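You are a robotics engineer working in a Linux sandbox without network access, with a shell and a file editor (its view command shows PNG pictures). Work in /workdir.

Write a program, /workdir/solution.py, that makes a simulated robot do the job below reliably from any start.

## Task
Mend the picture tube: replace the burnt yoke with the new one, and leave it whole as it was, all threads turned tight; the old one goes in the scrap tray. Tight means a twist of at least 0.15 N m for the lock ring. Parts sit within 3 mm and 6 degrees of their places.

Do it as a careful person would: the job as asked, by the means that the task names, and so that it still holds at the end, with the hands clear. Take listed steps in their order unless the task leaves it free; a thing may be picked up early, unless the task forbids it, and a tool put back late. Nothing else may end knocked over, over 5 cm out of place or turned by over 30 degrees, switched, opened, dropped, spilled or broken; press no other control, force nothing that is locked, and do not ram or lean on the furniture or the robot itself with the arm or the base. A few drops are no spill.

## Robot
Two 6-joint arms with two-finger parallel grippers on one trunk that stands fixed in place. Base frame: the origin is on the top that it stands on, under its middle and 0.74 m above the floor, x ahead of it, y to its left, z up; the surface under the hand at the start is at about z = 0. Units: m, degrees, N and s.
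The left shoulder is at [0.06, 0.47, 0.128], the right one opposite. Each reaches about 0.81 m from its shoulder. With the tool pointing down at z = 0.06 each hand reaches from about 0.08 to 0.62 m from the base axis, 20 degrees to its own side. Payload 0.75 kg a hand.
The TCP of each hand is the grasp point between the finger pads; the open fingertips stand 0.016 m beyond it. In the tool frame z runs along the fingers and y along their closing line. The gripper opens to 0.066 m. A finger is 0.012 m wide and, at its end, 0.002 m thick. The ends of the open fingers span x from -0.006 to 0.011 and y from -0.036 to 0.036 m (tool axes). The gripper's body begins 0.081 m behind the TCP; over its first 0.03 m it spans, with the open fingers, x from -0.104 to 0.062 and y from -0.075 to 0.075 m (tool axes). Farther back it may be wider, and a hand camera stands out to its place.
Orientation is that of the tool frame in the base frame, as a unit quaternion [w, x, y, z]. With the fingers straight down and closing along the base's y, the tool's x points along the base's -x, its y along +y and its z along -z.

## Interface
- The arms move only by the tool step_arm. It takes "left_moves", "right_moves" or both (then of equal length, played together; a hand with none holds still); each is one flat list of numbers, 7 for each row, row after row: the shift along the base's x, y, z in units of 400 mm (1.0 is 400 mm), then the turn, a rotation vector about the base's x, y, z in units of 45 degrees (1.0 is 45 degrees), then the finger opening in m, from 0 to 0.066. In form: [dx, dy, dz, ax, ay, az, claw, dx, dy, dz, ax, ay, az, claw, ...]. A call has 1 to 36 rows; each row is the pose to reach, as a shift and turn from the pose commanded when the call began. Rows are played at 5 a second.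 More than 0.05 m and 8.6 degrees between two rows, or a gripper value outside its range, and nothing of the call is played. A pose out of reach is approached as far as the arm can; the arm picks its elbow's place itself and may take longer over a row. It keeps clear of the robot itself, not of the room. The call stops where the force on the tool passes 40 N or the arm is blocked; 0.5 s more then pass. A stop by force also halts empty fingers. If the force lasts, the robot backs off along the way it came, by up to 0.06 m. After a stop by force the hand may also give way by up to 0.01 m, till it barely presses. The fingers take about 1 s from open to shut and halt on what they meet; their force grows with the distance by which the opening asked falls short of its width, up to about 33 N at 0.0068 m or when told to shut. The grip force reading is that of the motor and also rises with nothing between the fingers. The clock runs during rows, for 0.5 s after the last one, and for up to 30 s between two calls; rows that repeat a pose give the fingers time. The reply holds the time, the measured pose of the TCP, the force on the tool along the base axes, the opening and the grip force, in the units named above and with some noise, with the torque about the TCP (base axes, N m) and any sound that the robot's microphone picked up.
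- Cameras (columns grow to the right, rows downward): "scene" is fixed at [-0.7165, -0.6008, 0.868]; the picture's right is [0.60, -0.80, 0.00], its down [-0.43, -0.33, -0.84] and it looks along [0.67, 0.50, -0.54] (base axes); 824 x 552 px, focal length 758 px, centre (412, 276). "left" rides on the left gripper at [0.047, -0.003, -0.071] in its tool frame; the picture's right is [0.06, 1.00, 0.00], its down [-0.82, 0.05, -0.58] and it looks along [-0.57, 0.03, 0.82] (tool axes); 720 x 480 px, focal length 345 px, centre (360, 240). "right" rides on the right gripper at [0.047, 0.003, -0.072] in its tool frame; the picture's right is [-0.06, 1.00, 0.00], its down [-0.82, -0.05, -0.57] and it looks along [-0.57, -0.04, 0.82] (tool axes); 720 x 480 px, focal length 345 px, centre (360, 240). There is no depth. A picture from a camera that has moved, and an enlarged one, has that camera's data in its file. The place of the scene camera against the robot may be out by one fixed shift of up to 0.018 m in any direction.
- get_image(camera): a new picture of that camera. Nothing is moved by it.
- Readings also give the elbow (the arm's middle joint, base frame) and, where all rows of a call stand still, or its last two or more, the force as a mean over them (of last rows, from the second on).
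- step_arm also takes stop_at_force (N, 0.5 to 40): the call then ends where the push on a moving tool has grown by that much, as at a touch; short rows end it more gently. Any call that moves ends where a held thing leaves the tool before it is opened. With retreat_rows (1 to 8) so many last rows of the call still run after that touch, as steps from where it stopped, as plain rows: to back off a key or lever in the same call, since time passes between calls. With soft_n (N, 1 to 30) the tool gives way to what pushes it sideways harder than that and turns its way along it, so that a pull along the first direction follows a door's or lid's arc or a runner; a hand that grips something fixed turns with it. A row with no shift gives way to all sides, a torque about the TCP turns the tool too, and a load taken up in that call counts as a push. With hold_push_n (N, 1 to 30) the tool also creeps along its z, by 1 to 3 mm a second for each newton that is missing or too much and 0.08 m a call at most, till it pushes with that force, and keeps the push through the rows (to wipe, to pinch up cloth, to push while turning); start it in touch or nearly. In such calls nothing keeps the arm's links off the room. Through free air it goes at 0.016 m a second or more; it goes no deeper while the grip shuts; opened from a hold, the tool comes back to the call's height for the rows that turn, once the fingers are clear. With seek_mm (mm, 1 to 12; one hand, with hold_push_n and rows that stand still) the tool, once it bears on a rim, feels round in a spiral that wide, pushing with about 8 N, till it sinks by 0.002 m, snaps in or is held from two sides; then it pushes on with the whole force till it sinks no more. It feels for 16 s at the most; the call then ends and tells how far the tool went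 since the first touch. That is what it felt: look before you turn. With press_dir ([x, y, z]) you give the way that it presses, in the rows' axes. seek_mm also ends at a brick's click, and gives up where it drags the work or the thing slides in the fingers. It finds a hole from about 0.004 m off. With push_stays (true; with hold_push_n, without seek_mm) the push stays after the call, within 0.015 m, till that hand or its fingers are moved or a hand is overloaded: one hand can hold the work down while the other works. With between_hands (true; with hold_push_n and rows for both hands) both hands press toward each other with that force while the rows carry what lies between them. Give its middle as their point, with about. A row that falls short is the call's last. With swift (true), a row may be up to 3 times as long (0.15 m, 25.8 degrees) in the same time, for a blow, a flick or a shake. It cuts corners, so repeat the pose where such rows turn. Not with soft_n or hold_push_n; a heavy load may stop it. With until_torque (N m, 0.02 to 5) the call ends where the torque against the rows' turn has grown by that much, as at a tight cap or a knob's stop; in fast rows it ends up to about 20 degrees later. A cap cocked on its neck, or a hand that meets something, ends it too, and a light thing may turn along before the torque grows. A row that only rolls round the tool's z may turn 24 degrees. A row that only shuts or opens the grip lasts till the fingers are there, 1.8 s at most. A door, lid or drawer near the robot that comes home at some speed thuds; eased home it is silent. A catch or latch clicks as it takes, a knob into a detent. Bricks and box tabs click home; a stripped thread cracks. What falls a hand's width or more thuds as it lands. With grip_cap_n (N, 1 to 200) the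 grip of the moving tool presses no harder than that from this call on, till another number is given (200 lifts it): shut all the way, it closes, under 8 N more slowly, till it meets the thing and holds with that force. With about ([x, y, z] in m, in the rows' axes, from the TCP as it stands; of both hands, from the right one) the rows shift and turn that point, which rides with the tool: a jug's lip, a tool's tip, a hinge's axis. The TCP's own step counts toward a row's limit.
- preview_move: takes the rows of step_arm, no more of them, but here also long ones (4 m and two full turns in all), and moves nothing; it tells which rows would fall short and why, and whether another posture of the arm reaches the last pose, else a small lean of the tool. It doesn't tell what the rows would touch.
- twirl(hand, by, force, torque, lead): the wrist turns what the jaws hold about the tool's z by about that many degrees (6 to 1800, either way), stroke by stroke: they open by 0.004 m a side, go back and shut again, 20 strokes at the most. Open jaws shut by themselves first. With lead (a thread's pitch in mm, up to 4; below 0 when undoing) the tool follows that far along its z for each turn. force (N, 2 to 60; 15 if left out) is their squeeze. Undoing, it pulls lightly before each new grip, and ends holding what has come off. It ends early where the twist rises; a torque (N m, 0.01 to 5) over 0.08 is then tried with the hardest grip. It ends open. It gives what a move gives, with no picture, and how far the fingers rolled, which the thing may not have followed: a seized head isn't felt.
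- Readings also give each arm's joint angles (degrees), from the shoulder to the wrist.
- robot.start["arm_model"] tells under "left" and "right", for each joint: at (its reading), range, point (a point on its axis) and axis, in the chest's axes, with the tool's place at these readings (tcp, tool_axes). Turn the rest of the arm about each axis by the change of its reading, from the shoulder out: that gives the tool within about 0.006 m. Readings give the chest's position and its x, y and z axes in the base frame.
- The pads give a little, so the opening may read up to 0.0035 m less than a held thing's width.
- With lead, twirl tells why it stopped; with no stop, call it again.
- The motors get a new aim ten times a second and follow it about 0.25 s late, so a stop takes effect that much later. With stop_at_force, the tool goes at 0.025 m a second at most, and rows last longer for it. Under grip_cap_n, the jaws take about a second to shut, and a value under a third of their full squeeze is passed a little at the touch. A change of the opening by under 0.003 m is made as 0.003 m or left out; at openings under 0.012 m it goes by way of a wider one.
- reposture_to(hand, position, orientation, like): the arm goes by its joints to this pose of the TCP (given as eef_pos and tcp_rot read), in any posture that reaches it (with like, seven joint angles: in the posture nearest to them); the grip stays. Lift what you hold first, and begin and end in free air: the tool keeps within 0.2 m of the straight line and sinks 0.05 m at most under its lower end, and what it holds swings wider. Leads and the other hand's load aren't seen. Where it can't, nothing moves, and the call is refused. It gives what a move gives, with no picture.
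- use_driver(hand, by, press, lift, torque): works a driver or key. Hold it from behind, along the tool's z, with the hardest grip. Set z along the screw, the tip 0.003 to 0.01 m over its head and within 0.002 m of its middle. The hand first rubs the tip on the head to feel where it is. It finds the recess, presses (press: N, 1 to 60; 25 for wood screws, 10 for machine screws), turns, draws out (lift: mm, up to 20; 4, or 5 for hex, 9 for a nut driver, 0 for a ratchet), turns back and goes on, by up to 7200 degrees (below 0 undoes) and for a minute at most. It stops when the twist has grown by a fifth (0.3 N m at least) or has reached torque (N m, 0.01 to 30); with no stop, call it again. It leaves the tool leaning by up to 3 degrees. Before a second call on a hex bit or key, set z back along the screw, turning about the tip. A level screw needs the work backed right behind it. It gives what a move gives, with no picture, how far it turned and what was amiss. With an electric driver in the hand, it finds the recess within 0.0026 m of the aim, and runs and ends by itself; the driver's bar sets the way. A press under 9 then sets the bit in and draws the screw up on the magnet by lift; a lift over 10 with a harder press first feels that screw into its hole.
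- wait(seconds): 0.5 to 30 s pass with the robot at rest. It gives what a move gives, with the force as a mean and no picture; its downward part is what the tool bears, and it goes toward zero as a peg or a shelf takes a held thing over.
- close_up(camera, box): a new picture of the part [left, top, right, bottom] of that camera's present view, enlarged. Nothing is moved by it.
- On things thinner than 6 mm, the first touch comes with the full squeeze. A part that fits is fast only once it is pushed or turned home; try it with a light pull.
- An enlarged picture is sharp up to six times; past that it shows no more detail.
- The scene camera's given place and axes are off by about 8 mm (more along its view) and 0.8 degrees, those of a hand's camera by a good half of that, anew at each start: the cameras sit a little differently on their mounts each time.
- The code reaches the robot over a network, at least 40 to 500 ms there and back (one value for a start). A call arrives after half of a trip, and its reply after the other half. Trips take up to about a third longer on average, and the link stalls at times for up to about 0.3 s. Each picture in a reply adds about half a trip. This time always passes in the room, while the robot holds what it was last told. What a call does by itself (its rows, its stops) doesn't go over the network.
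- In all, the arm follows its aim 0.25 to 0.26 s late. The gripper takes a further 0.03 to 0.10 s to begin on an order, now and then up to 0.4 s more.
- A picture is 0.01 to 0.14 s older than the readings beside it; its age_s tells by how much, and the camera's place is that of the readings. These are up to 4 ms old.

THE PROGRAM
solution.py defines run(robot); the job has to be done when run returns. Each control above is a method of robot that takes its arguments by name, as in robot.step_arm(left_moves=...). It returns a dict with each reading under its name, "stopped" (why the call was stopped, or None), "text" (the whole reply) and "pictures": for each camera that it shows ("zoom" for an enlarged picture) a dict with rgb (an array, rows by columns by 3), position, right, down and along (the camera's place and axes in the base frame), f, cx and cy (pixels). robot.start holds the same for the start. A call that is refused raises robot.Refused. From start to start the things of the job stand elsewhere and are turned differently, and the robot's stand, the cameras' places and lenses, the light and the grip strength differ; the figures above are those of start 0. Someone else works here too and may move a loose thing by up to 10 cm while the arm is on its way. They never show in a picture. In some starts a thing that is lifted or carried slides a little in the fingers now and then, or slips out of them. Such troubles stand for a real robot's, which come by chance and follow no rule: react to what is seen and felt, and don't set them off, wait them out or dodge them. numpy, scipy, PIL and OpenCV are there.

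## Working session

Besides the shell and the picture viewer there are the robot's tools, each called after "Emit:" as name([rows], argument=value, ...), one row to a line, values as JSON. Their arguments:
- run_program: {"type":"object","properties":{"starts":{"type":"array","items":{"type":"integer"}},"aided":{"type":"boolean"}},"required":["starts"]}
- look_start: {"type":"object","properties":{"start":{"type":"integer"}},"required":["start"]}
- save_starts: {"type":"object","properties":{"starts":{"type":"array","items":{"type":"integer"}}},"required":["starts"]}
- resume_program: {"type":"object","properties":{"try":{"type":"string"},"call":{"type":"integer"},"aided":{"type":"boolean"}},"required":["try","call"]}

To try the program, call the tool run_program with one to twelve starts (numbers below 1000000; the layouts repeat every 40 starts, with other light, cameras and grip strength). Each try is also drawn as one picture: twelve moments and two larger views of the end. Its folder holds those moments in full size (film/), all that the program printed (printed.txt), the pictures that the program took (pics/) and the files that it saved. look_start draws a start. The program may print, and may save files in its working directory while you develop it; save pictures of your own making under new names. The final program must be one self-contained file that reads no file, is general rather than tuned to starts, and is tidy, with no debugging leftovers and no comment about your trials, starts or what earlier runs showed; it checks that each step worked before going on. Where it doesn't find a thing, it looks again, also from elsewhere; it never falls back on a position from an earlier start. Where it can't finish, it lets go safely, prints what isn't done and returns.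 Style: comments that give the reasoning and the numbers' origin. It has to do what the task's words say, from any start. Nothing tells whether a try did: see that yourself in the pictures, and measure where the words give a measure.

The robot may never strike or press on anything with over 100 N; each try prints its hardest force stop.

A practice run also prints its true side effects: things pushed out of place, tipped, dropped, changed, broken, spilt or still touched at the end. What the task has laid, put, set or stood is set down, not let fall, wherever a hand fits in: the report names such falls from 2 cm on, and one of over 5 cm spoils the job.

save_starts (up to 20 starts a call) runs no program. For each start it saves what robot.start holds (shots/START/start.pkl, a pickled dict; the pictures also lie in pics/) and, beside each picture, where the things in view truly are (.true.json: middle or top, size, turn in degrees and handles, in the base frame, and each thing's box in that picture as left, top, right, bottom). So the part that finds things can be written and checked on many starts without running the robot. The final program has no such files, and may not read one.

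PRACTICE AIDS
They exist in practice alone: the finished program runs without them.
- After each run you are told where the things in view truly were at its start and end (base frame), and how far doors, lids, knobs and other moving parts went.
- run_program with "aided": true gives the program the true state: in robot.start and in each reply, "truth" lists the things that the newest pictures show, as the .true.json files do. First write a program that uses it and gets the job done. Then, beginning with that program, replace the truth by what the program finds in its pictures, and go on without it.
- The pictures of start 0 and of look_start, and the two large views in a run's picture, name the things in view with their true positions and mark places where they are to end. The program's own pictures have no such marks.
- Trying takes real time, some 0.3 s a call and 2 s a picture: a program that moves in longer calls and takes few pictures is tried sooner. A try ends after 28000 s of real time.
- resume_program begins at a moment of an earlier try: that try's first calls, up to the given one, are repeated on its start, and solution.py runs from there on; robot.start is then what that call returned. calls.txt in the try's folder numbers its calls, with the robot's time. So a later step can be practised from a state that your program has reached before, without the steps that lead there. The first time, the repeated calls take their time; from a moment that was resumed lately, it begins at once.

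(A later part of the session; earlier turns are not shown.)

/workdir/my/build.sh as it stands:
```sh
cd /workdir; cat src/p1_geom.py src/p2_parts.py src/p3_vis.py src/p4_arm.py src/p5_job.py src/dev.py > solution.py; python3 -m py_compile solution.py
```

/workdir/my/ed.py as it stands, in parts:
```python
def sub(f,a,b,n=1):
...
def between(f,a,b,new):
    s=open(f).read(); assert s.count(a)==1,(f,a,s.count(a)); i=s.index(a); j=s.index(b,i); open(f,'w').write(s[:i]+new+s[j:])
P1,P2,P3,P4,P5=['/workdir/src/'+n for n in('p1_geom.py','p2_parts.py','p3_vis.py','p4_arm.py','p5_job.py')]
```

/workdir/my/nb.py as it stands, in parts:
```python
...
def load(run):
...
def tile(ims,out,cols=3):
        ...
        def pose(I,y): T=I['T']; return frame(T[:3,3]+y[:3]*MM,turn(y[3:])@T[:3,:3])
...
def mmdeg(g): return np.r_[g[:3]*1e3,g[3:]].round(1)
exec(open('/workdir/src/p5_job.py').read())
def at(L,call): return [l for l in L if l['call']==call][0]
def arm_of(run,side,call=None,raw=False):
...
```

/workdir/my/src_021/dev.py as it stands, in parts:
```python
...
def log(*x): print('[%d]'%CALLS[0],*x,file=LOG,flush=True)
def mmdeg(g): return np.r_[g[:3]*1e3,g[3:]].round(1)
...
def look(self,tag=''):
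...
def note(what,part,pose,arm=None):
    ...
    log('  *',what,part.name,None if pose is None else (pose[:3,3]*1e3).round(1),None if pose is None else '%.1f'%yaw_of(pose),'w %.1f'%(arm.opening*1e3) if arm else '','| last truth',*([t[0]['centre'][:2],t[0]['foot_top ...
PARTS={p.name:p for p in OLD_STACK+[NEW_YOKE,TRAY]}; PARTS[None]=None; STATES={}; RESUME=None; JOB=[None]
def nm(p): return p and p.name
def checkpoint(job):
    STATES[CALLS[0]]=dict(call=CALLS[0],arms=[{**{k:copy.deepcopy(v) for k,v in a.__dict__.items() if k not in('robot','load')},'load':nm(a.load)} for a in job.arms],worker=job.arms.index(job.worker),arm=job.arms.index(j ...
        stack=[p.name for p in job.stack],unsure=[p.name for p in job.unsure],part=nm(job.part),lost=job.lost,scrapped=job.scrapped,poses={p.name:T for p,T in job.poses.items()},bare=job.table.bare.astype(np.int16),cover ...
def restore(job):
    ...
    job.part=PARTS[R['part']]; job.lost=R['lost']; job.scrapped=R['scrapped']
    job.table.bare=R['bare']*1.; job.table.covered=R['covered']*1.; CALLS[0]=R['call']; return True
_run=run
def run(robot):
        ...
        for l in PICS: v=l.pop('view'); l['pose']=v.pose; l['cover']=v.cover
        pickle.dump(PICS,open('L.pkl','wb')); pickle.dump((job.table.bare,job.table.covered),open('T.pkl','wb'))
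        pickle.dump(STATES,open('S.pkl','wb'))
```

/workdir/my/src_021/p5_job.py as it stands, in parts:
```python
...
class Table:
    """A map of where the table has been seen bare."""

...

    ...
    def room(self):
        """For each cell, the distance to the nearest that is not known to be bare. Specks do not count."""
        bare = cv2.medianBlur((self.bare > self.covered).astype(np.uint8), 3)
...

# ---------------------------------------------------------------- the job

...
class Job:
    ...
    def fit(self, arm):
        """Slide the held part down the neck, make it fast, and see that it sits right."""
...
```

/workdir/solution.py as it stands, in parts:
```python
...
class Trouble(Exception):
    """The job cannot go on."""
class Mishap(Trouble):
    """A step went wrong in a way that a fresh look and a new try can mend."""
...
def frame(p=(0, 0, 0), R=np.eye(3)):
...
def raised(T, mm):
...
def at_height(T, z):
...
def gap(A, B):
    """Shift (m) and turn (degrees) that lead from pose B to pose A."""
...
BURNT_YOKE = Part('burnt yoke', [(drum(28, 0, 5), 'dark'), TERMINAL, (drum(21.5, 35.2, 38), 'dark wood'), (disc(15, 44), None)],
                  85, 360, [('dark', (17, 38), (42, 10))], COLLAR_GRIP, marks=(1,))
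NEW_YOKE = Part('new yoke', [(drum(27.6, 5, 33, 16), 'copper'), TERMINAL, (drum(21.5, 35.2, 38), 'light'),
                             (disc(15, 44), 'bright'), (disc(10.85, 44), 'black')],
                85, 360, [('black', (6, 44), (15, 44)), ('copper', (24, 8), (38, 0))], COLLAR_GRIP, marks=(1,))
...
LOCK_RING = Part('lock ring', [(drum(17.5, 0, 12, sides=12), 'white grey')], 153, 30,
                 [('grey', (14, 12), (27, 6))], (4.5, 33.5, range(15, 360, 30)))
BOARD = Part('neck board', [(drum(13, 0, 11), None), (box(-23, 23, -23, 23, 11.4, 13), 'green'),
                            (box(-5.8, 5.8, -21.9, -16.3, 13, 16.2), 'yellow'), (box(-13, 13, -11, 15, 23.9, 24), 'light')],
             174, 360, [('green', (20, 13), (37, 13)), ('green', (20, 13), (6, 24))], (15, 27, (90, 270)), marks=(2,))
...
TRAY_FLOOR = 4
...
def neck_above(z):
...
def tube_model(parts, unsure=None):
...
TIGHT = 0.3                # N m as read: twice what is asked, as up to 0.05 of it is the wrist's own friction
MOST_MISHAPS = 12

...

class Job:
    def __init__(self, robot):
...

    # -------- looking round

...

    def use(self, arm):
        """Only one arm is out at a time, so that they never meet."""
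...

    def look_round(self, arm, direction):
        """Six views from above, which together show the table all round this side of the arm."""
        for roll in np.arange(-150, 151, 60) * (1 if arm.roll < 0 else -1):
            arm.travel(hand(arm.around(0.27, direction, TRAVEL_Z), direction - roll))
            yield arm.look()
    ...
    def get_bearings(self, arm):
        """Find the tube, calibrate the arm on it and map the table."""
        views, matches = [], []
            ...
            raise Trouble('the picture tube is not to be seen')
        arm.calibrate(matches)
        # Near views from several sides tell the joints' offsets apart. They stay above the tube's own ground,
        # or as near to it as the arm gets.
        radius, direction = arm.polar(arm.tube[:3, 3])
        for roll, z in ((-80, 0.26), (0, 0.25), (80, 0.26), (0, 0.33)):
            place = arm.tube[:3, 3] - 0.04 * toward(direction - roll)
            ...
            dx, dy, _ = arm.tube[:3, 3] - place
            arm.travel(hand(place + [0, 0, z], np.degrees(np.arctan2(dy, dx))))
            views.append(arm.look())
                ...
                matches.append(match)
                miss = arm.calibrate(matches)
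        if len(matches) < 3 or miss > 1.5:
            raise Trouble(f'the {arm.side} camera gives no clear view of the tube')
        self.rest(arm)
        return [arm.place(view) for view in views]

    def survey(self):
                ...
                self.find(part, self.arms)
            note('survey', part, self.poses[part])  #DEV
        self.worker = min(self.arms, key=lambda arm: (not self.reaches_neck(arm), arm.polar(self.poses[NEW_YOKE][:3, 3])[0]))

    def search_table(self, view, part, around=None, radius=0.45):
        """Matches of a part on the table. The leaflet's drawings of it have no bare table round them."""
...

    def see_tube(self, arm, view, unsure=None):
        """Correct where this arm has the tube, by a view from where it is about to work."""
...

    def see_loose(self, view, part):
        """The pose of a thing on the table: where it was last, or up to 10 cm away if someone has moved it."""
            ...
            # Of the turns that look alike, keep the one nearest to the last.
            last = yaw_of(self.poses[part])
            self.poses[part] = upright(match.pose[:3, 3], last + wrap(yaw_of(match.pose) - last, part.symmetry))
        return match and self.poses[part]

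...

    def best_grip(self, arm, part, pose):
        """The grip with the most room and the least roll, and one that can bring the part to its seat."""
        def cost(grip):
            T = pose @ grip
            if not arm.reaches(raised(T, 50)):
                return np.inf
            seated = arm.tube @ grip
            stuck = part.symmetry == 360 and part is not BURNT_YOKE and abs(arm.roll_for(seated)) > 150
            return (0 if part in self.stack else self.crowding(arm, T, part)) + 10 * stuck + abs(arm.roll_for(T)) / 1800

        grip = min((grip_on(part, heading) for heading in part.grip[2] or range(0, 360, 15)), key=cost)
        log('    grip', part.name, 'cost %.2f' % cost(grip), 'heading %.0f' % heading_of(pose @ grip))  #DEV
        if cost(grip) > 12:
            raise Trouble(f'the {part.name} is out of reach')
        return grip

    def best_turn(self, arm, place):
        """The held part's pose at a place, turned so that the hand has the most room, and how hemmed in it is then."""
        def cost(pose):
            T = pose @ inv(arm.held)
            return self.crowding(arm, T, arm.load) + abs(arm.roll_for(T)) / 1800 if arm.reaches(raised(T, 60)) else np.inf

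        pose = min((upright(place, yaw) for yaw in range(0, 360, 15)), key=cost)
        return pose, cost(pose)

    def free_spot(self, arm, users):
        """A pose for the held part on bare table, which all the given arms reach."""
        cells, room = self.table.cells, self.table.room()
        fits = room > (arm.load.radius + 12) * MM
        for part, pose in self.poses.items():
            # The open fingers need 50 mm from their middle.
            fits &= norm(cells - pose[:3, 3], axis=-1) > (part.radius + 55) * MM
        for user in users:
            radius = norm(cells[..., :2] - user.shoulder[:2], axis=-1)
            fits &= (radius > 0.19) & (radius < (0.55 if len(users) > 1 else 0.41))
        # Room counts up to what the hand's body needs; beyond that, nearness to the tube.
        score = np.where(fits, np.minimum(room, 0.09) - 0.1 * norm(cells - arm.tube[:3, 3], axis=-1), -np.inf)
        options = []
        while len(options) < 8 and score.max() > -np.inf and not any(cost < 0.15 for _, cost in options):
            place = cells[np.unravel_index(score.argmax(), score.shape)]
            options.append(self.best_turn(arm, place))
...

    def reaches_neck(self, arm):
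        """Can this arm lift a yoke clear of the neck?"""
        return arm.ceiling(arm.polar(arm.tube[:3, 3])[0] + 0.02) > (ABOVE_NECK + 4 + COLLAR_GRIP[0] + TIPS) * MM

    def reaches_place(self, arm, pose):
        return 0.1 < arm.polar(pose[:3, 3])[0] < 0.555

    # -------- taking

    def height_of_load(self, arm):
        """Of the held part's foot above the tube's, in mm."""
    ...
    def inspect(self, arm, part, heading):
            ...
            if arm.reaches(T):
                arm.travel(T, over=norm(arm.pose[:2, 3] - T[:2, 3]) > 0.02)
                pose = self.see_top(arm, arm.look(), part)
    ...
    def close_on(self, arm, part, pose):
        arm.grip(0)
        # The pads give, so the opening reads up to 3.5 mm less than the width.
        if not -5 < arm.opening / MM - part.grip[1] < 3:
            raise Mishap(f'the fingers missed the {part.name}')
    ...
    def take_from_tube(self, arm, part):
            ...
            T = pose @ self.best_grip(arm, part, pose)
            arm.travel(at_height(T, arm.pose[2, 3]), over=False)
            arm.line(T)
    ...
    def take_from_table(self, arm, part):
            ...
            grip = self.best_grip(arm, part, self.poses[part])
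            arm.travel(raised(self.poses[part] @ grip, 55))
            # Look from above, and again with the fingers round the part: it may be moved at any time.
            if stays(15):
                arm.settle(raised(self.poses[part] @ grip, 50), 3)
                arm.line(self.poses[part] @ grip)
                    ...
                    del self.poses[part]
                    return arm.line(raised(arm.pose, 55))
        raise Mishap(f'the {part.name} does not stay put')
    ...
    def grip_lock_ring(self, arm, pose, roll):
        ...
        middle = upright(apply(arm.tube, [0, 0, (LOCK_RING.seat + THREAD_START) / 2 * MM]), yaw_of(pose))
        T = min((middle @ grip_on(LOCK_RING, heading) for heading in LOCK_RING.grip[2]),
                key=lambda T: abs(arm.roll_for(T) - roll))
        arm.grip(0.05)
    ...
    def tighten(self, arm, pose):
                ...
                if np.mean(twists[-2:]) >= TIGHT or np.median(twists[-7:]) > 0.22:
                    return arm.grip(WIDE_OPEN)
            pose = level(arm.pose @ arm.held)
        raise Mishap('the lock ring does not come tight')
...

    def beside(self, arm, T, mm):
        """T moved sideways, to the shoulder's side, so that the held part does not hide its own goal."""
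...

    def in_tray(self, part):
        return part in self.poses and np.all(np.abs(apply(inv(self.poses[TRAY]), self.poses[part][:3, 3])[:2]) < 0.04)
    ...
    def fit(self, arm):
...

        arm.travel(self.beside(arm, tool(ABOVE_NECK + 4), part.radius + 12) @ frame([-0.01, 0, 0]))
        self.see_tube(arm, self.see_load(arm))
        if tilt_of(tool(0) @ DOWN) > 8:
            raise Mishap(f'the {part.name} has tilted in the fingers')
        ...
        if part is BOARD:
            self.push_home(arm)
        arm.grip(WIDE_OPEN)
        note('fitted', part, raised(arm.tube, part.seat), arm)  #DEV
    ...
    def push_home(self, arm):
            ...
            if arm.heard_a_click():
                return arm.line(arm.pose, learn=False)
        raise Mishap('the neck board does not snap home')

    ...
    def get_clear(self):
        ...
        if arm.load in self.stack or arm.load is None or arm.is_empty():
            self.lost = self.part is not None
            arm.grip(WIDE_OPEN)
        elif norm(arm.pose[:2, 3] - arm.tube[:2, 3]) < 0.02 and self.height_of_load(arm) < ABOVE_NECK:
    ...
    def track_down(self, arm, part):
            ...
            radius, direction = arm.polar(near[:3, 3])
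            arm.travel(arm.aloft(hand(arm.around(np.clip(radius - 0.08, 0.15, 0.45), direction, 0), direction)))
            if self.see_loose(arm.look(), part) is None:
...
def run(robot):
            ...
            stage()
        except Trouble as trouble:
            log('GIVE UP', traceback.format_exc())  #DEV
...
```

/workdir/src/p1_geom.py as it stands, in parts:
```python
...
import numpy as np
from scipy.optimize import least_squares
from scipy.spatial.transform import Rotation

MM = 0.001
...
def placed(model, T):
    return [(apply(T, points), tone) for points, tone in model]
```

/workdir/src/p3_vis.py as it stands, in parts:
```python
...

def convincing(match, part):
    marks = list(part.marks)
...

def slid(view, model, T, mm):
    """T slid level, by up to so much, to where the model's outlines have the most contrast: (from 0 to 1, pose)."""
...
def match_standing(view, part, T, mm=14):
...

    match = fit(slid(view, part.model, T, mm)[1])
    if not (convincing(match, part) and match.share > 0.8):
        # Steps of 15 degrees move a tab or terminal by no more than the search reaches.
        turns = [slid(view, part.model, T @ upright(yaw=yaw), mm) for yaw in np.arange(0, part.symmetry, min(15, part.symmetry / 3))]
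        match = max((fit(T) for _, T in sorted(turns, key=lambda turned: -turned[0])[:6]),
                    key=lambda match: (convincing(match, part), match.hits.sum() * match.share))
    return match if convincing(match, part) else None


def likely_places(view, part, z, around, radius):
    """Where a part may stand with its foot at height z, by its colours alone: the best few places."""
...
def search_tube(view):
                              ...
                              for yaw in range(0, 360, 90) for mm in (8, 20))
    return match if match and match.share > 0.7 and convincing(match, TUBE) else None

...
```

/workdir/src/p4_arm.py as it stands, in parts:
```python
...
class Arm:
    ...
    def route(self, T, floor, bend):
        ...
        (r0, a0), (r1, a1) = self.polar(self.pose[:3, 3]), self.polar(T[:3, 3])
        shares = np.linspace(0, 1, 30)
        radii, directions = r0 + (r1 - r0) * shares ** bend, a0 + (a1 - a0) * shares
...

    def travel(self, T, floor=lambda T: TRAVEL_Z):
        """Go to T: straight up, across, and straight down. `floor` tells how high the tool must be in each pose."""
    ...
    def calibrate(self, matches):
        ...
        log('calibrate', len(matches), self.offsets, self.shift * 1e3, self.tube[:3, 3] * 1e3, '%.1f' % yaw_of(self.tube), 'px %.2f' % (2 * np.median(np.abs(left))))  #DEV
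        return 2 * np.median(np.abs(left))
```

View /workdir/my/a.png

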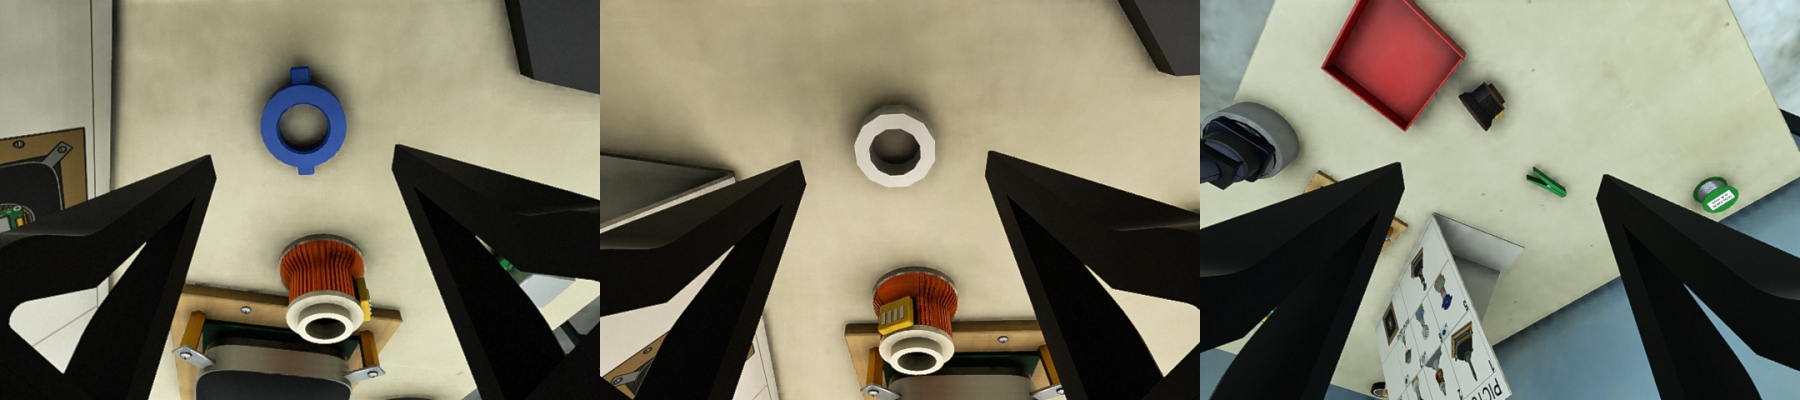

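```bash
cd /workdir && cat > my/e1.py <<'EOF'
exec(open('/workdir/my/ed.py').read())
sub(P1,"from scipy.optimize import least_squares\n","from scipy.optimize import least_squares\nfrom scipy.spatial import ConvexHull\n")
sub(P1,'''    return [(apply(T, points), tone) for points, tone in model]
''','''    return [(apply(T, points), tone) for points, tone in model]


def solids(model, T):
    return [apply(T, points) for points, _ in model]
''')
sub(P2,"\n\n\n\nOLD_STACK","\n\n\nOLD_STACK")
between(P3,"def convincing(match, part):","def slid(",'''def shows_turn(match, part):
    marks = list(part.marks)
    return match.share > 0.6 and (not marks or match.hits[marks].sum() >= max(5, 0.55 * match.tried[marks].sum()))


def convincing(match, part):
    """A part's marks must show, unless three other outlines do: a yoke's terminal block is often out of sight."""
    outlines = np.sum(match.hits > np.maximum(8, 0.7 * match.tried))
    return match.hits.sum() > 20 and (shows_turn(match, part) or (match.share > 0.7 and outlines >= 3))


''')
between(P3,"    match = fit(slid(view, part.model, T, mm)[1])","def likely_places",'''    match = fit(slid(view, part.model, T, mm)[1])
    if not (shows_turn(match, part) and match.share > 0.8):
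        # Steps of 15 degrees move a tab or terminal by no more than the search reaches.
        turns = [slid(view, part.model, T @ upright(yaw=yaw), mm) for yaw in np.arange(0, part.symmetry, min(15, part.symmetry / 3))]
        matches = [fit(T) for _, T in sorted(turns, key=lambda turned: -turned[0])[:6]]
        match = best_of(m for m in matches if shows_turn(m, part)) or best_of([match] + matches)
    return match if convincing(match, part) else None


''')
sub(P3,"match.share > 0.7 and convincing(match, TUBE)","match.share > 0.7 and shows_turn(match, TUBE)")
sub(P4,'''        return 2 * np.median(np.abs(left))''','''        return 2 * np.median(np.abs(left))

    def agree_on(self, tube):
        """Shift and turn this arm's frame so that it has the tube where the other arm has it."""
        tool = tube @ inv(self.tube) @ self.pose
        self.offsets[0] += wrap(yaw_of(tube) - yaw_of(self.tube)) * np.sign(self.axes[0, 2])
        self.shift, self.tube = self.shift + tool[:3, 3] - self.pose[:3, 3], tube''')
sub(P4,"shares = np.linspace(0, 1, 30)","shares = np.linspace(0, 1, 60)")
sub(P4,"def travel(self, T, floor=lambda T: TRAVEL_Z):","def travel(self, T, floor):")
EOF
python3 my/e1.py
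cat > src/p5_table.py <<'EOF'


# ---------------------------------------------------------------- the table

CELL = 4 * MM
TALLEST = 0.27  # the leaflet's height, which is taken for anything unknown

# The trunk and its post, and the base of an arm about its shoulder's axis.
TRUNK = [drum(50, 0, 100), drum(45, 0, 1000) - [0.03, 0, 0]]
ARM_BASE = [drum(100, 0, 30), drum(60, 0, 220)]


def hand_points(opening):
    """Points on the hand's underside, in the tool frame: the fingers, the camera, and the body with its bracket."""
    camera = [[80, y, -55] for y in (-25, 0, 25)]
    body = [[x, y, -81] for x in np.linspace(-120, 62, 8) for y in np.linspace(-75, 75, 7)]
    return np.vstack(both_fingers(FINGER_TIP + FINGER, opening) + [np.array(camera + body) * MM])


def grown(tops, mm):
    """A relief in which everything is so much wider and higher."""
    size = 2 * round(mm * MM / CELL) + 1
    tops = cv2.dilate(tops, cv2.getStructuringElement(cv2.MORPH_ELLIPSE, (size, size)))
    return tops + (tops > 0) * mm * MM


class Table:
    """A map of where the table has been seen bare."""

    def __init__(self):
        self.origin = np.array([-0.2, -0.9])
        ij = np.moveaxis(np.indices((250, 450)), 0, -1)
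        self.cells = np.dstack([self.origin + ij * CELL, np.zeros(ij.shape[:2])])
        self.votes = np.zeros(ij.shape[:2])  # views that show a cell bare, less those that show it covered

    def index(self, points):
        return np.clip(np.round((points[..., :2] - self.origin) / CELL).astype(np.int32), 0, np.array(self.votes.shape) - 1)

    def at(self, values, points):
        ij = self.index(points)
        return values[ij[..., 0], ij[..., 1]]

    def room(self):
        """For each cell, the distance to the nearest that is not known to be bare. Specks do not count."""
        return cv2.distanceTransform(cv2.medianBlur((self.votes > 0).astype(np.uint8), 3), cv2.DIST_L2, 5) * CELL

    def shown(self, view, tube):
        """A view's vote on each cell. What is known to be bare, and the strip round the stand, show it the table's colour."""
        strip = apply(tube, np.vstack([screen_outline(100 + mm, 85 + mm, 8, 0) for mm in (12, 24)]))
        mask = bare_table(view, np.vstack([strip, self.cells[::3, ::3][self.room()[::3, ::3] > 0.02]]))
        pixels = view.project(self.cells)
        seen = view.inside(pixels) & (view.pick(view.silhouette(view.cover, 4), pixels) == 0)
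        seen &= norm(self.cells - view.pose[:3, 3], axis=-1) < 0.7
        return np.where(view.pick(mask, pixels), 1, -1) * seen * mask.any()

    def near(self, place, mm):
        return norm(self.cells[..., :2] - place[:2], axis=-1) < mm * MM

    def relief(self, things):
        """For each cell, the height of the highest of these convex solids over it."""
        tops = np.zeros(self.votes.shape)
        for points in things:
            under = np.zeros(tops.shape, np.uint8)
            cv2.fillConvexPoly(under, cv2.convexHull(self.index(points)[:, ::-1].astype(np.int32)), 1)
            faces = ConvexHull(np.vstack([points, points * [1, 1, 0] - [0, 0, MM]])).equations
            faces = faces[faces[:, 2] > 0.3]
            roof = np.min(-(self.cells[under > 0] @ faces[:, :3].T + faces[:, 3]) / faces[:, 2], axis=1)
            tops[under > 0] = np.maximum(tops[under > 0], np.minimum(roof, points[:, 2].max()))
        return tops


class Surroundings:
    """What the hand has to keep clear of: the known solids, and whatever else is not bare table."""

    def __init__(self, table, things):
        self.table = table
        tops = table.relief(things)
        self.known = {mm: grown(tops, mm) for mm in (0, 6, 12, 20)}
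        # The map shows a thing larger than it is, by the table that it hides and its shadow.
        self.unknown = TALLEST * ((table.room() == 0) & (grown(tops, 30) == 0))
        self.all = np.maximum(self.known[20], grown(self.unknown, 8))

    def floor(self, points, lowest=0):
        """For `travel`: how high the tool must be for these points, given in its frame, to pass over everything."""
        def height(T):
            at = apply(T, points)
            return max(lowest, T[2, 3] + np.max(self.table.at(self.all, at) - at[:, 2]))
        return height

    def crowding(self, T, opening=WIDE_OPEN):
        """How hemmed in the hand is at T: 0 with room all round, about 1 with 6 mm to spare, over 3 if it would touch."""
        points = apply(T, hand_points(opening))
        near = sum(weight * np.any(self.table.at(self.known[mm], points) > points[:, 2])
                   for mm, weight in ((0, 3), (6, 1), (12, 0.4), (20, 0.1)))
        # Most unknown things are low, so they matter most under the lowest points.
        return near + 2 * np.average(self.table.at(self.unknown, points) > 0, weights=1 / (np.abs(points[:, 2]) + 0.02))
EOF
python3 - <<'EOF'
s=open('/workdir/src/p5_job.py').read()
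i=s.index('# ---------------------------------------------------------------- the job')
open('/workdir/src/p6_job.py','w').write('\n\n'+s[i:])
EOF
mv src/p5_job.py my/p5_job_old.py
sed -i "s/'p5_job.py')\]/'p5_table.py','p6_job.py')]/; s/P1,P2,P3,P4,P5=/P1,P2,P3,P4,P5,P6=/" my/ed.py
sed -i 's#src/p5_job.py src/dev.py#src/p5_table.py src/p6_job.py src/dev.py $1#' my/build.sh
sed -i "s#exec(open('/workdir/src/p5_job.py').read())#exec(open('/workdir/src/p5_table.py').read()); exec(open('/workdir/src/p6_job.py').read())#" my/nb.py
cat my/ed.py my/build.sh
```

```text
def sub(f,a,b,n=1):
    s=open(f).read(); assert s.count(a)>=1,(f,a); assert n==0 or s.count(a)==n,(f,a,s.count(a)); open(f,'w').write(s.replace(a,b))
def between(f,a,b,new):
    s=open(f).read(); assert s.count(a)==1,(f,a,s.count(a)); i=s.index(a); j=s.index(b,i); open(f,'w').write(s[:i]+new+s[j:])
P1,P2,P3,P4,P5,P6=['/workdir/src/'+n for n in('p1_geom.py','p2_parts.py','p3_vis.py','p4_arm.py','p5_table.py','p6_job.py')]
cd /workdir; cat src/p1_geom.py src/p2_parts.py src/p3_vis.py src/p4_arm.py src/p5_table.py src/p6_job.py src/dev.py $1 > solution.py; python3 -m py_compile solution.py
```

```bash
cd /workdir && cat > my/e2.py <<'EOF'
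exec(open('/workdir/my/ed.py').read())
between(P5,"    def room(self):","    def shown(",'''    def room(self, taken=False):
        """For each cell, the distance to the nearest that is taken or not known to be bare. Specks do not count."""
        bare = cv2.medianBlur((self.votes > 0).astype(np.uint8), 3) * np.logical_not(taken)
        return cv2.distanceTransform(bare, cv2.DIST_L2, 5) * CELL

''')
between(P5,"    def shown(","    def near(",'''    def add(self, view, tube):
        """Count a view's votes. What is known to be bare, and the strip round the stand, show it the table's colour."""
        strip = apply(tube, np.vstack([screen_outline(100 + mm, 85 + mm, 8, 0) for mm in (12, 24)]))
        mask = bare_table(view, np.vstack([strip, self.cells[::3, ::3][self.room()[::3, ::3] > 0.02]]))
        if mask.any():
            pixels = view.project(self.cells)
            seen = view.inside(pixels) & (view.pick(view.silhouette(view.cover, 4), pixels) == 0)
            seen &= norm(self.cells - view.pose[:3, 3], axis=-1) < 0.7
            self.votes += np.where(view.pick(mask, pixels), 1, -1) * seen

''')
sub(P5,'''        self.known = {mm''','''        self.room = table.room(tops > 0)
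        self.known = {mm''')
between(P6,"MOST_MISHAPS = 12","class Job:",'''CARRY = 55                 # mm: a carried part's foot clears the tallest loose part
MOST_MISHAPS = 25


def grip_on(part, height, heading):
    """The tool's pose in a part's frame. The pads' middle is 3 mm off the wrist's axis, about which the lock ring turns."""
    ahead = 0 if part is LOCK_RING else 3
    return upright(yaw=heading) @ hand(np.array([ahead, 0, height + TIPS]) * MM, 0)


''')
between(P6,"    # -------- looking round","    def use(",'''    # -------- getting about

    def surroundings(self, arm, without=None):
        things = TRUNK + [points + each.shoulder * [1, 1, 0] for each in self.arms for points in ARM_BASE]
        if arm.tube is not None:
            things += solids(tube_model(self.stack), arm.tube)
        for part, pose in self.poses.items():
            if part is not without:
                things += solids(part.model, pose)
        return Surroundings(self.table, things)

    def go(self, arm, T):
        """The empty hand travels high. A part is carried low, so that it does not fall far if it slips."""
        points, lowest = hand_points(arm.opening), 0
        if arm.load:
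            points = np.vstack([points, apply(arm.held, drum(arm.load.radius, 0, arm.load.height, sides=12))])
        elif norm(gap(T, arm.pose)[:2]) > 0.03:
            lowest = TRAVEL_Z
        arm.travel(T, self.surroundings(arm).floor(points, lowest))

    def rest(self, arm):
        self.go(arm, hand(arm.around(0.24, 0, TRAVEL_Z), 0))

''')
sub(P6,'''    def look_round(self, arm, direction):''','''    def reaches_neck(self, arm):
        """Can this arm lift a yoke clear of the neck?"""
        return arm.ceiling(arm.polar(arm.tube[:3, 3])[0] + 0.02) > (ABOVE_NECK + 4 + YOKE_GRIPS[0][0] + TIPS) * MM

    def reaches_place(self, arm, pose):
        return 0.1 < arm.polar(pose[:3, 3])[0] < 0.555

    # -------- looking round

    def look_round(self, arm, direction):''')
sub(P6,"arm.travel(hand(arm.around(0.27, direction, TRAVEL_Z), direction - roll))","self.go(arm, hand(arm.around(0.27, direction, TRAVEL_Z), direction - roll))")
sub(P6,"arm.travel(hand(place + [0, 0, z], np.degrees(np.arctan2(dy, dx))))","self.go(arm, hand(place + [0, 0, z], np.degrees(np.arctan2(dy, dx))))")
sub(P6,"        radius, direction = arm.polar(arm.tube[:3, 3])\n        for roll, z","        direction = arm.polar(arm.tube[:3, 3])[1]\n        for roll, z")
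sub(P6,"        arm.calibrate(matches)\n        # Near","        miss = arm.calibrate(matches)\n        # Near")
sub(P6,"miss > 1.5:","miss > 1:")
sub(P6,'''        self.rest(arm)
        return [arm.place(view) for view in views]''','''        arm.agree_on(self.arms[0].tube)
        self.rest(arm)
        return [arm.place(view) for view in views]''')
sub(P6,'''"""Find the tube, calibrate the arm on it and map the table."""''','''"""Find the tube and calibrate the arm on it. Returns the views taken for that."""''')
sub(P6,'''            note('survey', part, self.poses[part])  #DEV
''','''            note('survey', part, self.poses[part])  #DEV
        # From now on the new yoke is known by its pose, and its place is bare once it has been taken.
        self.table.votes[self.table.near(self.poses[NEW_YOKE][:3, 3], NEW_YOKE.radius + 20)] = 1
''')
between(P6,"    def see_tube(","    def see_loose(",'''    def see_tube(self, arm, view, unsure=None, beyond_mm=0):
        """Correct where this arm has the tube, by a view from where it is about to work, if it is out by so much."""
        neck = np.array([0, 0, 0.17])
        for mm in (3, 10):
            match = Match(view, tube_model(self.stack, unsure), arm.tube, mm, (0.3, 0.3, 1), narrowing(view, raised(arm.tube, 150), mm),
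                          pivot=apply(arm.tube, neck))
            log('    tube %.2f' % match.share, match.hits, mmdeg(gap(match.pose @ frame(neck), arm.tube @ frame(neck))))  #DEV
            if match.share > 0.6:
                if norm(apply(match.pose, neck) - apply(arm.tube, neck)) > beyond_mm * MM:
                    arm.tube = upright(apply(match.pose, neck) - neck, yaw_of(match.pose))
                return

    def see_top(self, arm, view, part):
        """The pose of a part on the neck, on top of what is under it, or None if it is not there."""
        self.see_tube(arm, view, part)
        heights = (part.seat, THREAD_START) if part is LOCK_RING else (part.seat,)
        if part is not BOARD:
            view = view.behind(solids(neck_above(part.seat + part.height + 2), arm.tube))
        matches = (match_standing(view, part, raised(arm.tube, z), 2) for z in heights)
        match = best_of(match for match in matches if match and shows_turn(match, part))
        log('    top', part.name, match and ('%.2f' % match.share, match.hits, mmdeg(gap(match.pose, raised(arm.tube, part.seat)))))  #DEV
        return match and upright([*arm.tube[:2, 3], match.pose[2, 3]], yaw_of(match.pose))

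''')
sub(P6,'''            last = yaw_of(self.poses[part])
            self.poses[part] = upright(match.pose[:3, 3], last + wrap(yaw_of(match.pose) - last, part.symmetry))''','''            last = yaw_of(self.poses[part])
            turned = wrap(yaw_of(match.pose) - last, part.symmetry) * shows_turn(match, part)
            self.poses[part] = upright(match.pose[:3, 3], last + turned)''')
between(P6,"    def crowding(","    # -------- taking",'''    def best_grip(self, arm, part, pose):
        """The grip with the most room and the least roll, and one that can bring the part to its seat as it was."""
        around = self.surroundings(arm, without=part)

        def cost(rank, grip):
            T = pose @ grip
            if not arm.reaches(raised(T, CARRY)):
                return np.inf
            stuck = part not in (BURNT_YOKE, LOCK_RING) and abs(arm.roll_for(arm.tube @ grip)) > 150
            crowding = 0 if part in self.stack else around.crowding(T)
            return crowding + 0.7 * rank + 2 * stuck + abs(arm.roll_for(T)) / 1800

        options = [(rank, grip_on(part, height, heading))
                   for rank, (height, _, headings) in enumerate(part.grips) for heading in headings]
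        best = min(options, key=lambda option: cost(*option))
        log('    grip', part.name, 'cost %.2f' % cost(*best), 'rank', best[0], 'heading %.0f' % heading_of(pose @ best[1]))  #DEV
        if cost(*best) == np.inf:
            raise Trouble(f'the {part.name} is out of reach')
        return best[1]

    def best_turn(self, arm, around, place):
        """How hemmed in the hand is at least with the held part at a place, and the part's pose for that."""
        def cost(pose):
            T = pose @ inv(arm.held)
            # With the wrist 45 degrees off its middle, the grip from the opposite side is within its range too.
            return around.crowding(T) + abs(abs(arm.roll_for(T)) - 45) / 1800 if arm.reaches(raised(T, CARRY + 5)) else np.inf

        pose = min((upright(place, yaw) for yaw in range(0, 360, 15)), key=cost)
        return cost(pose), pose

    def free_spot(self, arm, users):
        """A pose for the held part on bare table, which all the given arms reach."""
        cells, around = self.table.cells, self.surroundings(arm)
        fits = around.room > (arm.load.radius + 8) * MM
        for part, pose in self.poses.items():
            if part is not TRAY:
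                fits &= ~self.table.near(pose[:3, 3], part.radius + 55)  # room for the open fingers
        for user in users:
            # Not behind the shoulder: the arm would have to pass the trunk.
            ahead, radius = cells[..., 0] - user.shoulder[0], norm(cells[..., :2] - user.shoulder[:2], axis=-1)
            fits &= (radius > 0.19) & (radius < (0.55 if len(users) > 1 else 0.45)) & (ahead > -0.08 * radius)
        # Room counts up to what the hand's body needs; beyond that, nearness to the tube.
        score = np.where(fits, np.minimum(around.room, 0.07) - 0.15 * norm(cells - arm.tube[:3, 3], axis=-1), -np.inf)
        options = [(np.inf, None)]
        while len(options) < 10 and score.max() > -np.inf and options[-1][0] > 0.2:
            place = cells[np.unravel_index(score.argmax(), score.shape)]
            options.append(self.best_turn(arm, around, place))
            score[self.table.near(place, 25)] = -np.inf
        log('    spot', [(tuple((p[:2, 3] * 1e3).round()), round(c, 2)) for c, p in options[1:]])  #DEV
        cost, pose = min(options, key=lambda option: option[0])
        if cost > 3:
            raise Trouble(f'there is no free place for the {arm.load.name}')
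        return pose

''')
sub(P6,"arm.travel(T, over=norm(arm.pose[:2, 3] - T[:2, 3]) > 0.02)","self.go(arm, T)")
sub(P6,'''        # The pads give, so the opening reads up to 3.5 mm less than the width.
        if not -5 < arm.opening / MM - part.grip[1] < 3:''','''        height = apply(inv(pose) @ arm.pose, [0, 0, TIPS * MM])[2] / MM
        width = min(part.grips, key=lambda grip: abs(grip[0] - height))[1]
        # The pads give, so the opening reads up to 3.5 mm less than the width.
        if not -5 < arm.opening / MM - width < 3:''')
sub(P6,"arm.travel(at_height(T, arm.pose[2, 3]), over=False)","self.go(arm, at_height(T, arm.pose[2, 3]))")
sub(P6,"arm.travel(raised(self.poses[part] @ grip, 55))","self.go(arm, raised(self.poses[part] @ grip, CARRY))")
sub(P6,"arm.settle(raised(self.poses[part] @ grip, 50), 3)","arm.settle(raised(self.poses[part] @ grip, CARRY - 5), 3)")
sub(P6,"return arm.line(raised(arm.pose, 55))","return arm.line(raised(arm.pose, CARRY))")
sub(P6,'''        T = min((middle @ grip_on(LOCK_RING, heading) for heading in LOCK_RING.grip[2]),
                key=lambda T: abs(arm.roll_for(T) - roll))''','''        height, _, headings = LOCK_RING.grips[0]
        T = min((middle @ grip_on(LOCK_RING, height, heading) for heading in headings),
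                key=lambda T: abs(arm.roll_for(T) - roll))''')
between(P6,"    def beside(","    def in_tray(",'''    def hover(self, arm, pose):
        """Carry the held part to above this pose, and look."""
        self.go(arm, raised(pose @ inv(arm.held), CARRY))
        return self.see_load(arm)

    def let_go(self, arm):
        arm.relax()
        arm.grip(WIDE_OPEN)

    def set_down(self, arm, pose):
        """Lower the held part to this pose until it stands, let go, and see that it is there."""
        part, T = arm.load, pose @ inv(arm.held)
        if arm.feel(raised(T, 5), 13) > 4 or arm.feel(raised(T, -8), 2.5) > 14:
            self.table.votes[self.table.near(pose[:3, 3], part.radius)] = -1
            raise Mishap(f'something is in the way of the {part.name}')
        self.poses[part] = level(arm.pose @ arm.held)
        self.let_go(arm)
        arm.line(raised(arm.pose, 30))
        there = self.see_loose(arm.look(), part)
        note('set down', part, self.poses[part], arm)  #DEV
        if there is None:
            raise Mishap(f'the {part.name} does not stand where it was put')

    def park(self, arm, users):
        pose = self.free_spot(arm, users)
        self.hover(arm, pose)
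        self.set_down(arm, pose)

    def scrap(self, arm):
        for _ in range(3):
            tray = self.poses[TRAY]
            place = tray[:3, 3] * [1, 1, 0] + [0, 0, TRAY_FLOOR * MM]
            pose = self.best_turn(arm, self.surroundings(arm, without=TRAY), place)[1]
            if self.see_loose(self.hover(arm, pose), TRAY) is None:
                self.park(arm, [arm])
                return self.find(TRAY, self.arms)
            if norm(gap(self.poses[TRAY], tray)[:2]) < 0.012:
                self.set_down(arm, pose)
                self.scrapped = self.in_tray(BURNT_YOKE)
                return
        raise Mishap('the scrap tray does not stay put')

''')
sub(P6,'''        arm.travel(self.beside(arm, tool(ABOVE_NECK + 4), part.radius + 12) @ frame([-0.01, 0, 0]))
        self.see_tube(arm, self.see_load(arm))
''','''        self.see_load(arm)  # it shows best against the bare table
        self.go(arm, tool(ABOVE_NECK + 8))
        # The part hides the neck now, so this view is less exact than the last one with an empty hand.
        self.see_tube(arm, self.see_load(arm), beyond_mm=2.5)
''')
sub(P6,'''            self.push_home(arm)
        arm.grip(WIDE_OPEN)''','''            self.push_home(arm)
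        self.let_go(arm)''')
sub(P6,"                return arm.line(arm.pose, learn=False)\n","                return\n")
sub(P6,"                    return arm.grip(WIDE_OPEN)\n","                    return self.let_go(arm)\n")
sub(P6,"            self.lost = self.part is not None\n            arm.grip(WIDE_OPEN)","            self.lost, arm.load = self.part is not None, None\n            self.let_go(arm)")
sub(P6,"arm.travel(arm.aloft(hand(arm.around(np.clip(radius - 0.08, 0.15, 0.45), direction, 0), direction)))","self.go(arm, arm.aloft(hand(arm.around(np.clip(radius - 0.08, 0.15, 0.45), direction, 0), direction)))")
sub(P6,"        except Trouble as trouble:","        except Exception as trouble:  # whatever went wrong, the hand is still to be emptied and drawn back")
D='/workdir/src/dev.py'
sub(D,"bare=job.table.bare.astype(np.int16),covered=job.table.covered.astype(np.int16))","votes=job.table.votes.astype(np.int8))")
sub(D,"job.table.bare=R['bare']*1.; job.table.covered=R['covered']*1.;","job.table.votes=R['votes']*1.;")
sub(D,"(job.table.bare,job.table.covered)","job.table.votes")
EOF
python3 my/e2.py && bash my/build.sh && python3 my/names.py solution.py; grep -n "arm.travel\|\.grip\[" src/p6_job.py
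```

```text
unused local straight way
unused local travel at
unused local search_table room
unused local note name
unused globals ['time', '_']
unused methods ['on_level'] unused attrs {'__init__'}
48:        arm.travel(T, self.surroundings(arm).floor(points, lowest))
```

```bash
cd /workdir && cat > my/i2.py <<'EOF'
exec(open('/workdir/my/nb.py').read())
PARTS={p.name:p for p in OLD_STACK+[NEW_YOKE,TRAY]}
def job_of(run):
    S=pickle.load(open(run+'/S.pkl','rb')); R=S[min(S)]
    job=Job.__new__(Job); job.arms=[arm_of(run,s) for s in('right','left')]; job.table=Table(); job.stack=list(OLD_STACK); job.unsure=set()
    job.worker=job.arms[R['worker']]; job.arm=job.arms[R['arm']]; job.poses={PARTS[n]:T for n,T in R['poses'].items()}
    if 'votes' in R: job.table.votes=R['votes']*1.
    else:
        job.table.votes=cv2.resize((R['bare']-R['covered'])*1.,(450,250),interpolation=cv2.INTER_NEAREST)
        job.table.votes[job.table.near(job.poses[NEW_YOKE][:3,3],48)]=1
        job.arms[1].agree_on(job.arms[0].tube)
    return job
PATHS=[]
def follow(self,postures,learn=True):
    PATHS.append(np.array([self.pose_at(j)[:3,3] for j in postures])); self.joints=postures[-1]
Arm.follow=follow
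if __name__=='__main__':
  ims=[]
  for r in sys.argv[1:]:
    job=job_of(r); PATHS.clear(); t=time.time(); out=[]; carried=[]
    for part in OLD_STACK[::-1]:
        arm=next((a for a in job.arms if part is BURNT_YOKE and job.reaches_neck(a) and job.reaches_place(a,job.poses[TRAY])),job.worker)
        pose=raised(arm.tube,part.seat); g=job.best_grip(arm,part,pose); arm.opening=.066
        job.go(arm,raised(arm.tube,196)@g); arm.load,arm.held,arm.opening=part,inv(g),part.grips[0][1]*MM; job.stack.remove(part)
        if part is BURNT_YOKE and job.reaches_place(arm,job.poses[TRAY]): spot=job.best_turn(arm,job.surroundings(arm,TRAY),job.poses[TRAY][:3,3])[1]
        else: spot=job.free_spot(arm,job.arms if part is BURNT_YOKE else [arm])
        c=job.surroundings(arm).crowding(spot@g)
        job.go(arm,raised(spot@g,CARRY)); P=PATHS[-1]; carried.append(P); foot=P[:,2]+arm.held[2,3]*0-g[2,3]
        out.append('%s c%.2f n%d hi%d top%.0f'%(part.name[:5],c,len(P),(foot>.11).sum(),foot.max()*1e3)); job.poses[part]=spot; arm.load=None
    print(r[4:],'%.1fs'%(time.time()-t),' | '.join(out))
    a=job.surroundings(job.worker); im=np.zeros((250,450,3),np.uint8); im[a.room>0]=(200,230,200); im[a.unknown>0]=(90,90,90); k=a.known[0]; im[k>0]=np.clip(np.c_[80+k[k>0]*900,k[k>0]*600,k[k>0]*0],0,255)
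    im=cv2.resize(im,None,fx=3,fy=3,interpolation=cv2.INTER_NEAREST)
    for P in carried:
        for p in P: cv2.circle(im,tuple(((p[1::-1]-job.table.origin[::-1])/CELL*3).astype(int).tolist()),2,(0,0,255) if p[2]<.15 else (255,0,255),-1)
    ims.append(im[::-1,::-1][130:700,200:1150])
  tile(ims,'my/a.png',2)
EOF
python3 my/i2.py runs/021_start{1,2,9,10,15,22}
```

```text
/021_start1 7.3s neck  c0.00 n24 hi7 top204 | lock  c0.00 n23 hi17 top204 | blue  c0.00 n17 hi7 top205 | green c0.03 n30 hi27 top214 | red r c0.00 n27 hi7 top204 | burnt c0.00 n25 hi7 top204
/021_start2 7.7s neck  c0.00 n16 hi8 top204 | lock  c0.01 n27 hi17 top204 | blue  c0.01 n31 hi23 top204 | green c0.06 n44 hi41 top209 | red r c0.00 n40 hi37 top278 | burnt c0.00 n23 hi11 top204
/021_start9 6.9s neck  c0.00 n24 hi8 top204 | lock  c0.09 n20 hi17 top208 | blue  c0.00 n27 hi19 top204 | green c0.01 n35 hi32 top209 | red r c0.01 n33 hi23 top204 | burnt c0.00 n23 hi11 top204
/021_start10 6.8s neck  c0.00 n17 hi8 top204 | lock  c0.04 n24 hi18 top205 | blue  c0.11 n33 hi23 top204 | green c0.15 n23 hi20 top204 | red r c0.03 n41 hi38 top278 | burnt c0.00 n25 hi8 top204
/021_start15 7.0s neck  c0.00 n15 hi8 top204 | lock  c0.00 n16 hi7 top205 | blue  c0.06 n23 hi16 top204 | green c0.00 n27 hi22 top321 | red r c0.00 n20 hi7 top204 | burnt c1.50 n23 hi7 top204
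/021_start22 7.1s neck  c0.00 n15 hi8 top204 | lock  c0.06 n22 hi16 top204 | blue  c0.00 n18 hi7 top205 | green c0.00 n20 hi7 top204 | red r c0.00 n22 hi7 top203 | burnt c1.50 n25 hi7 top204
```

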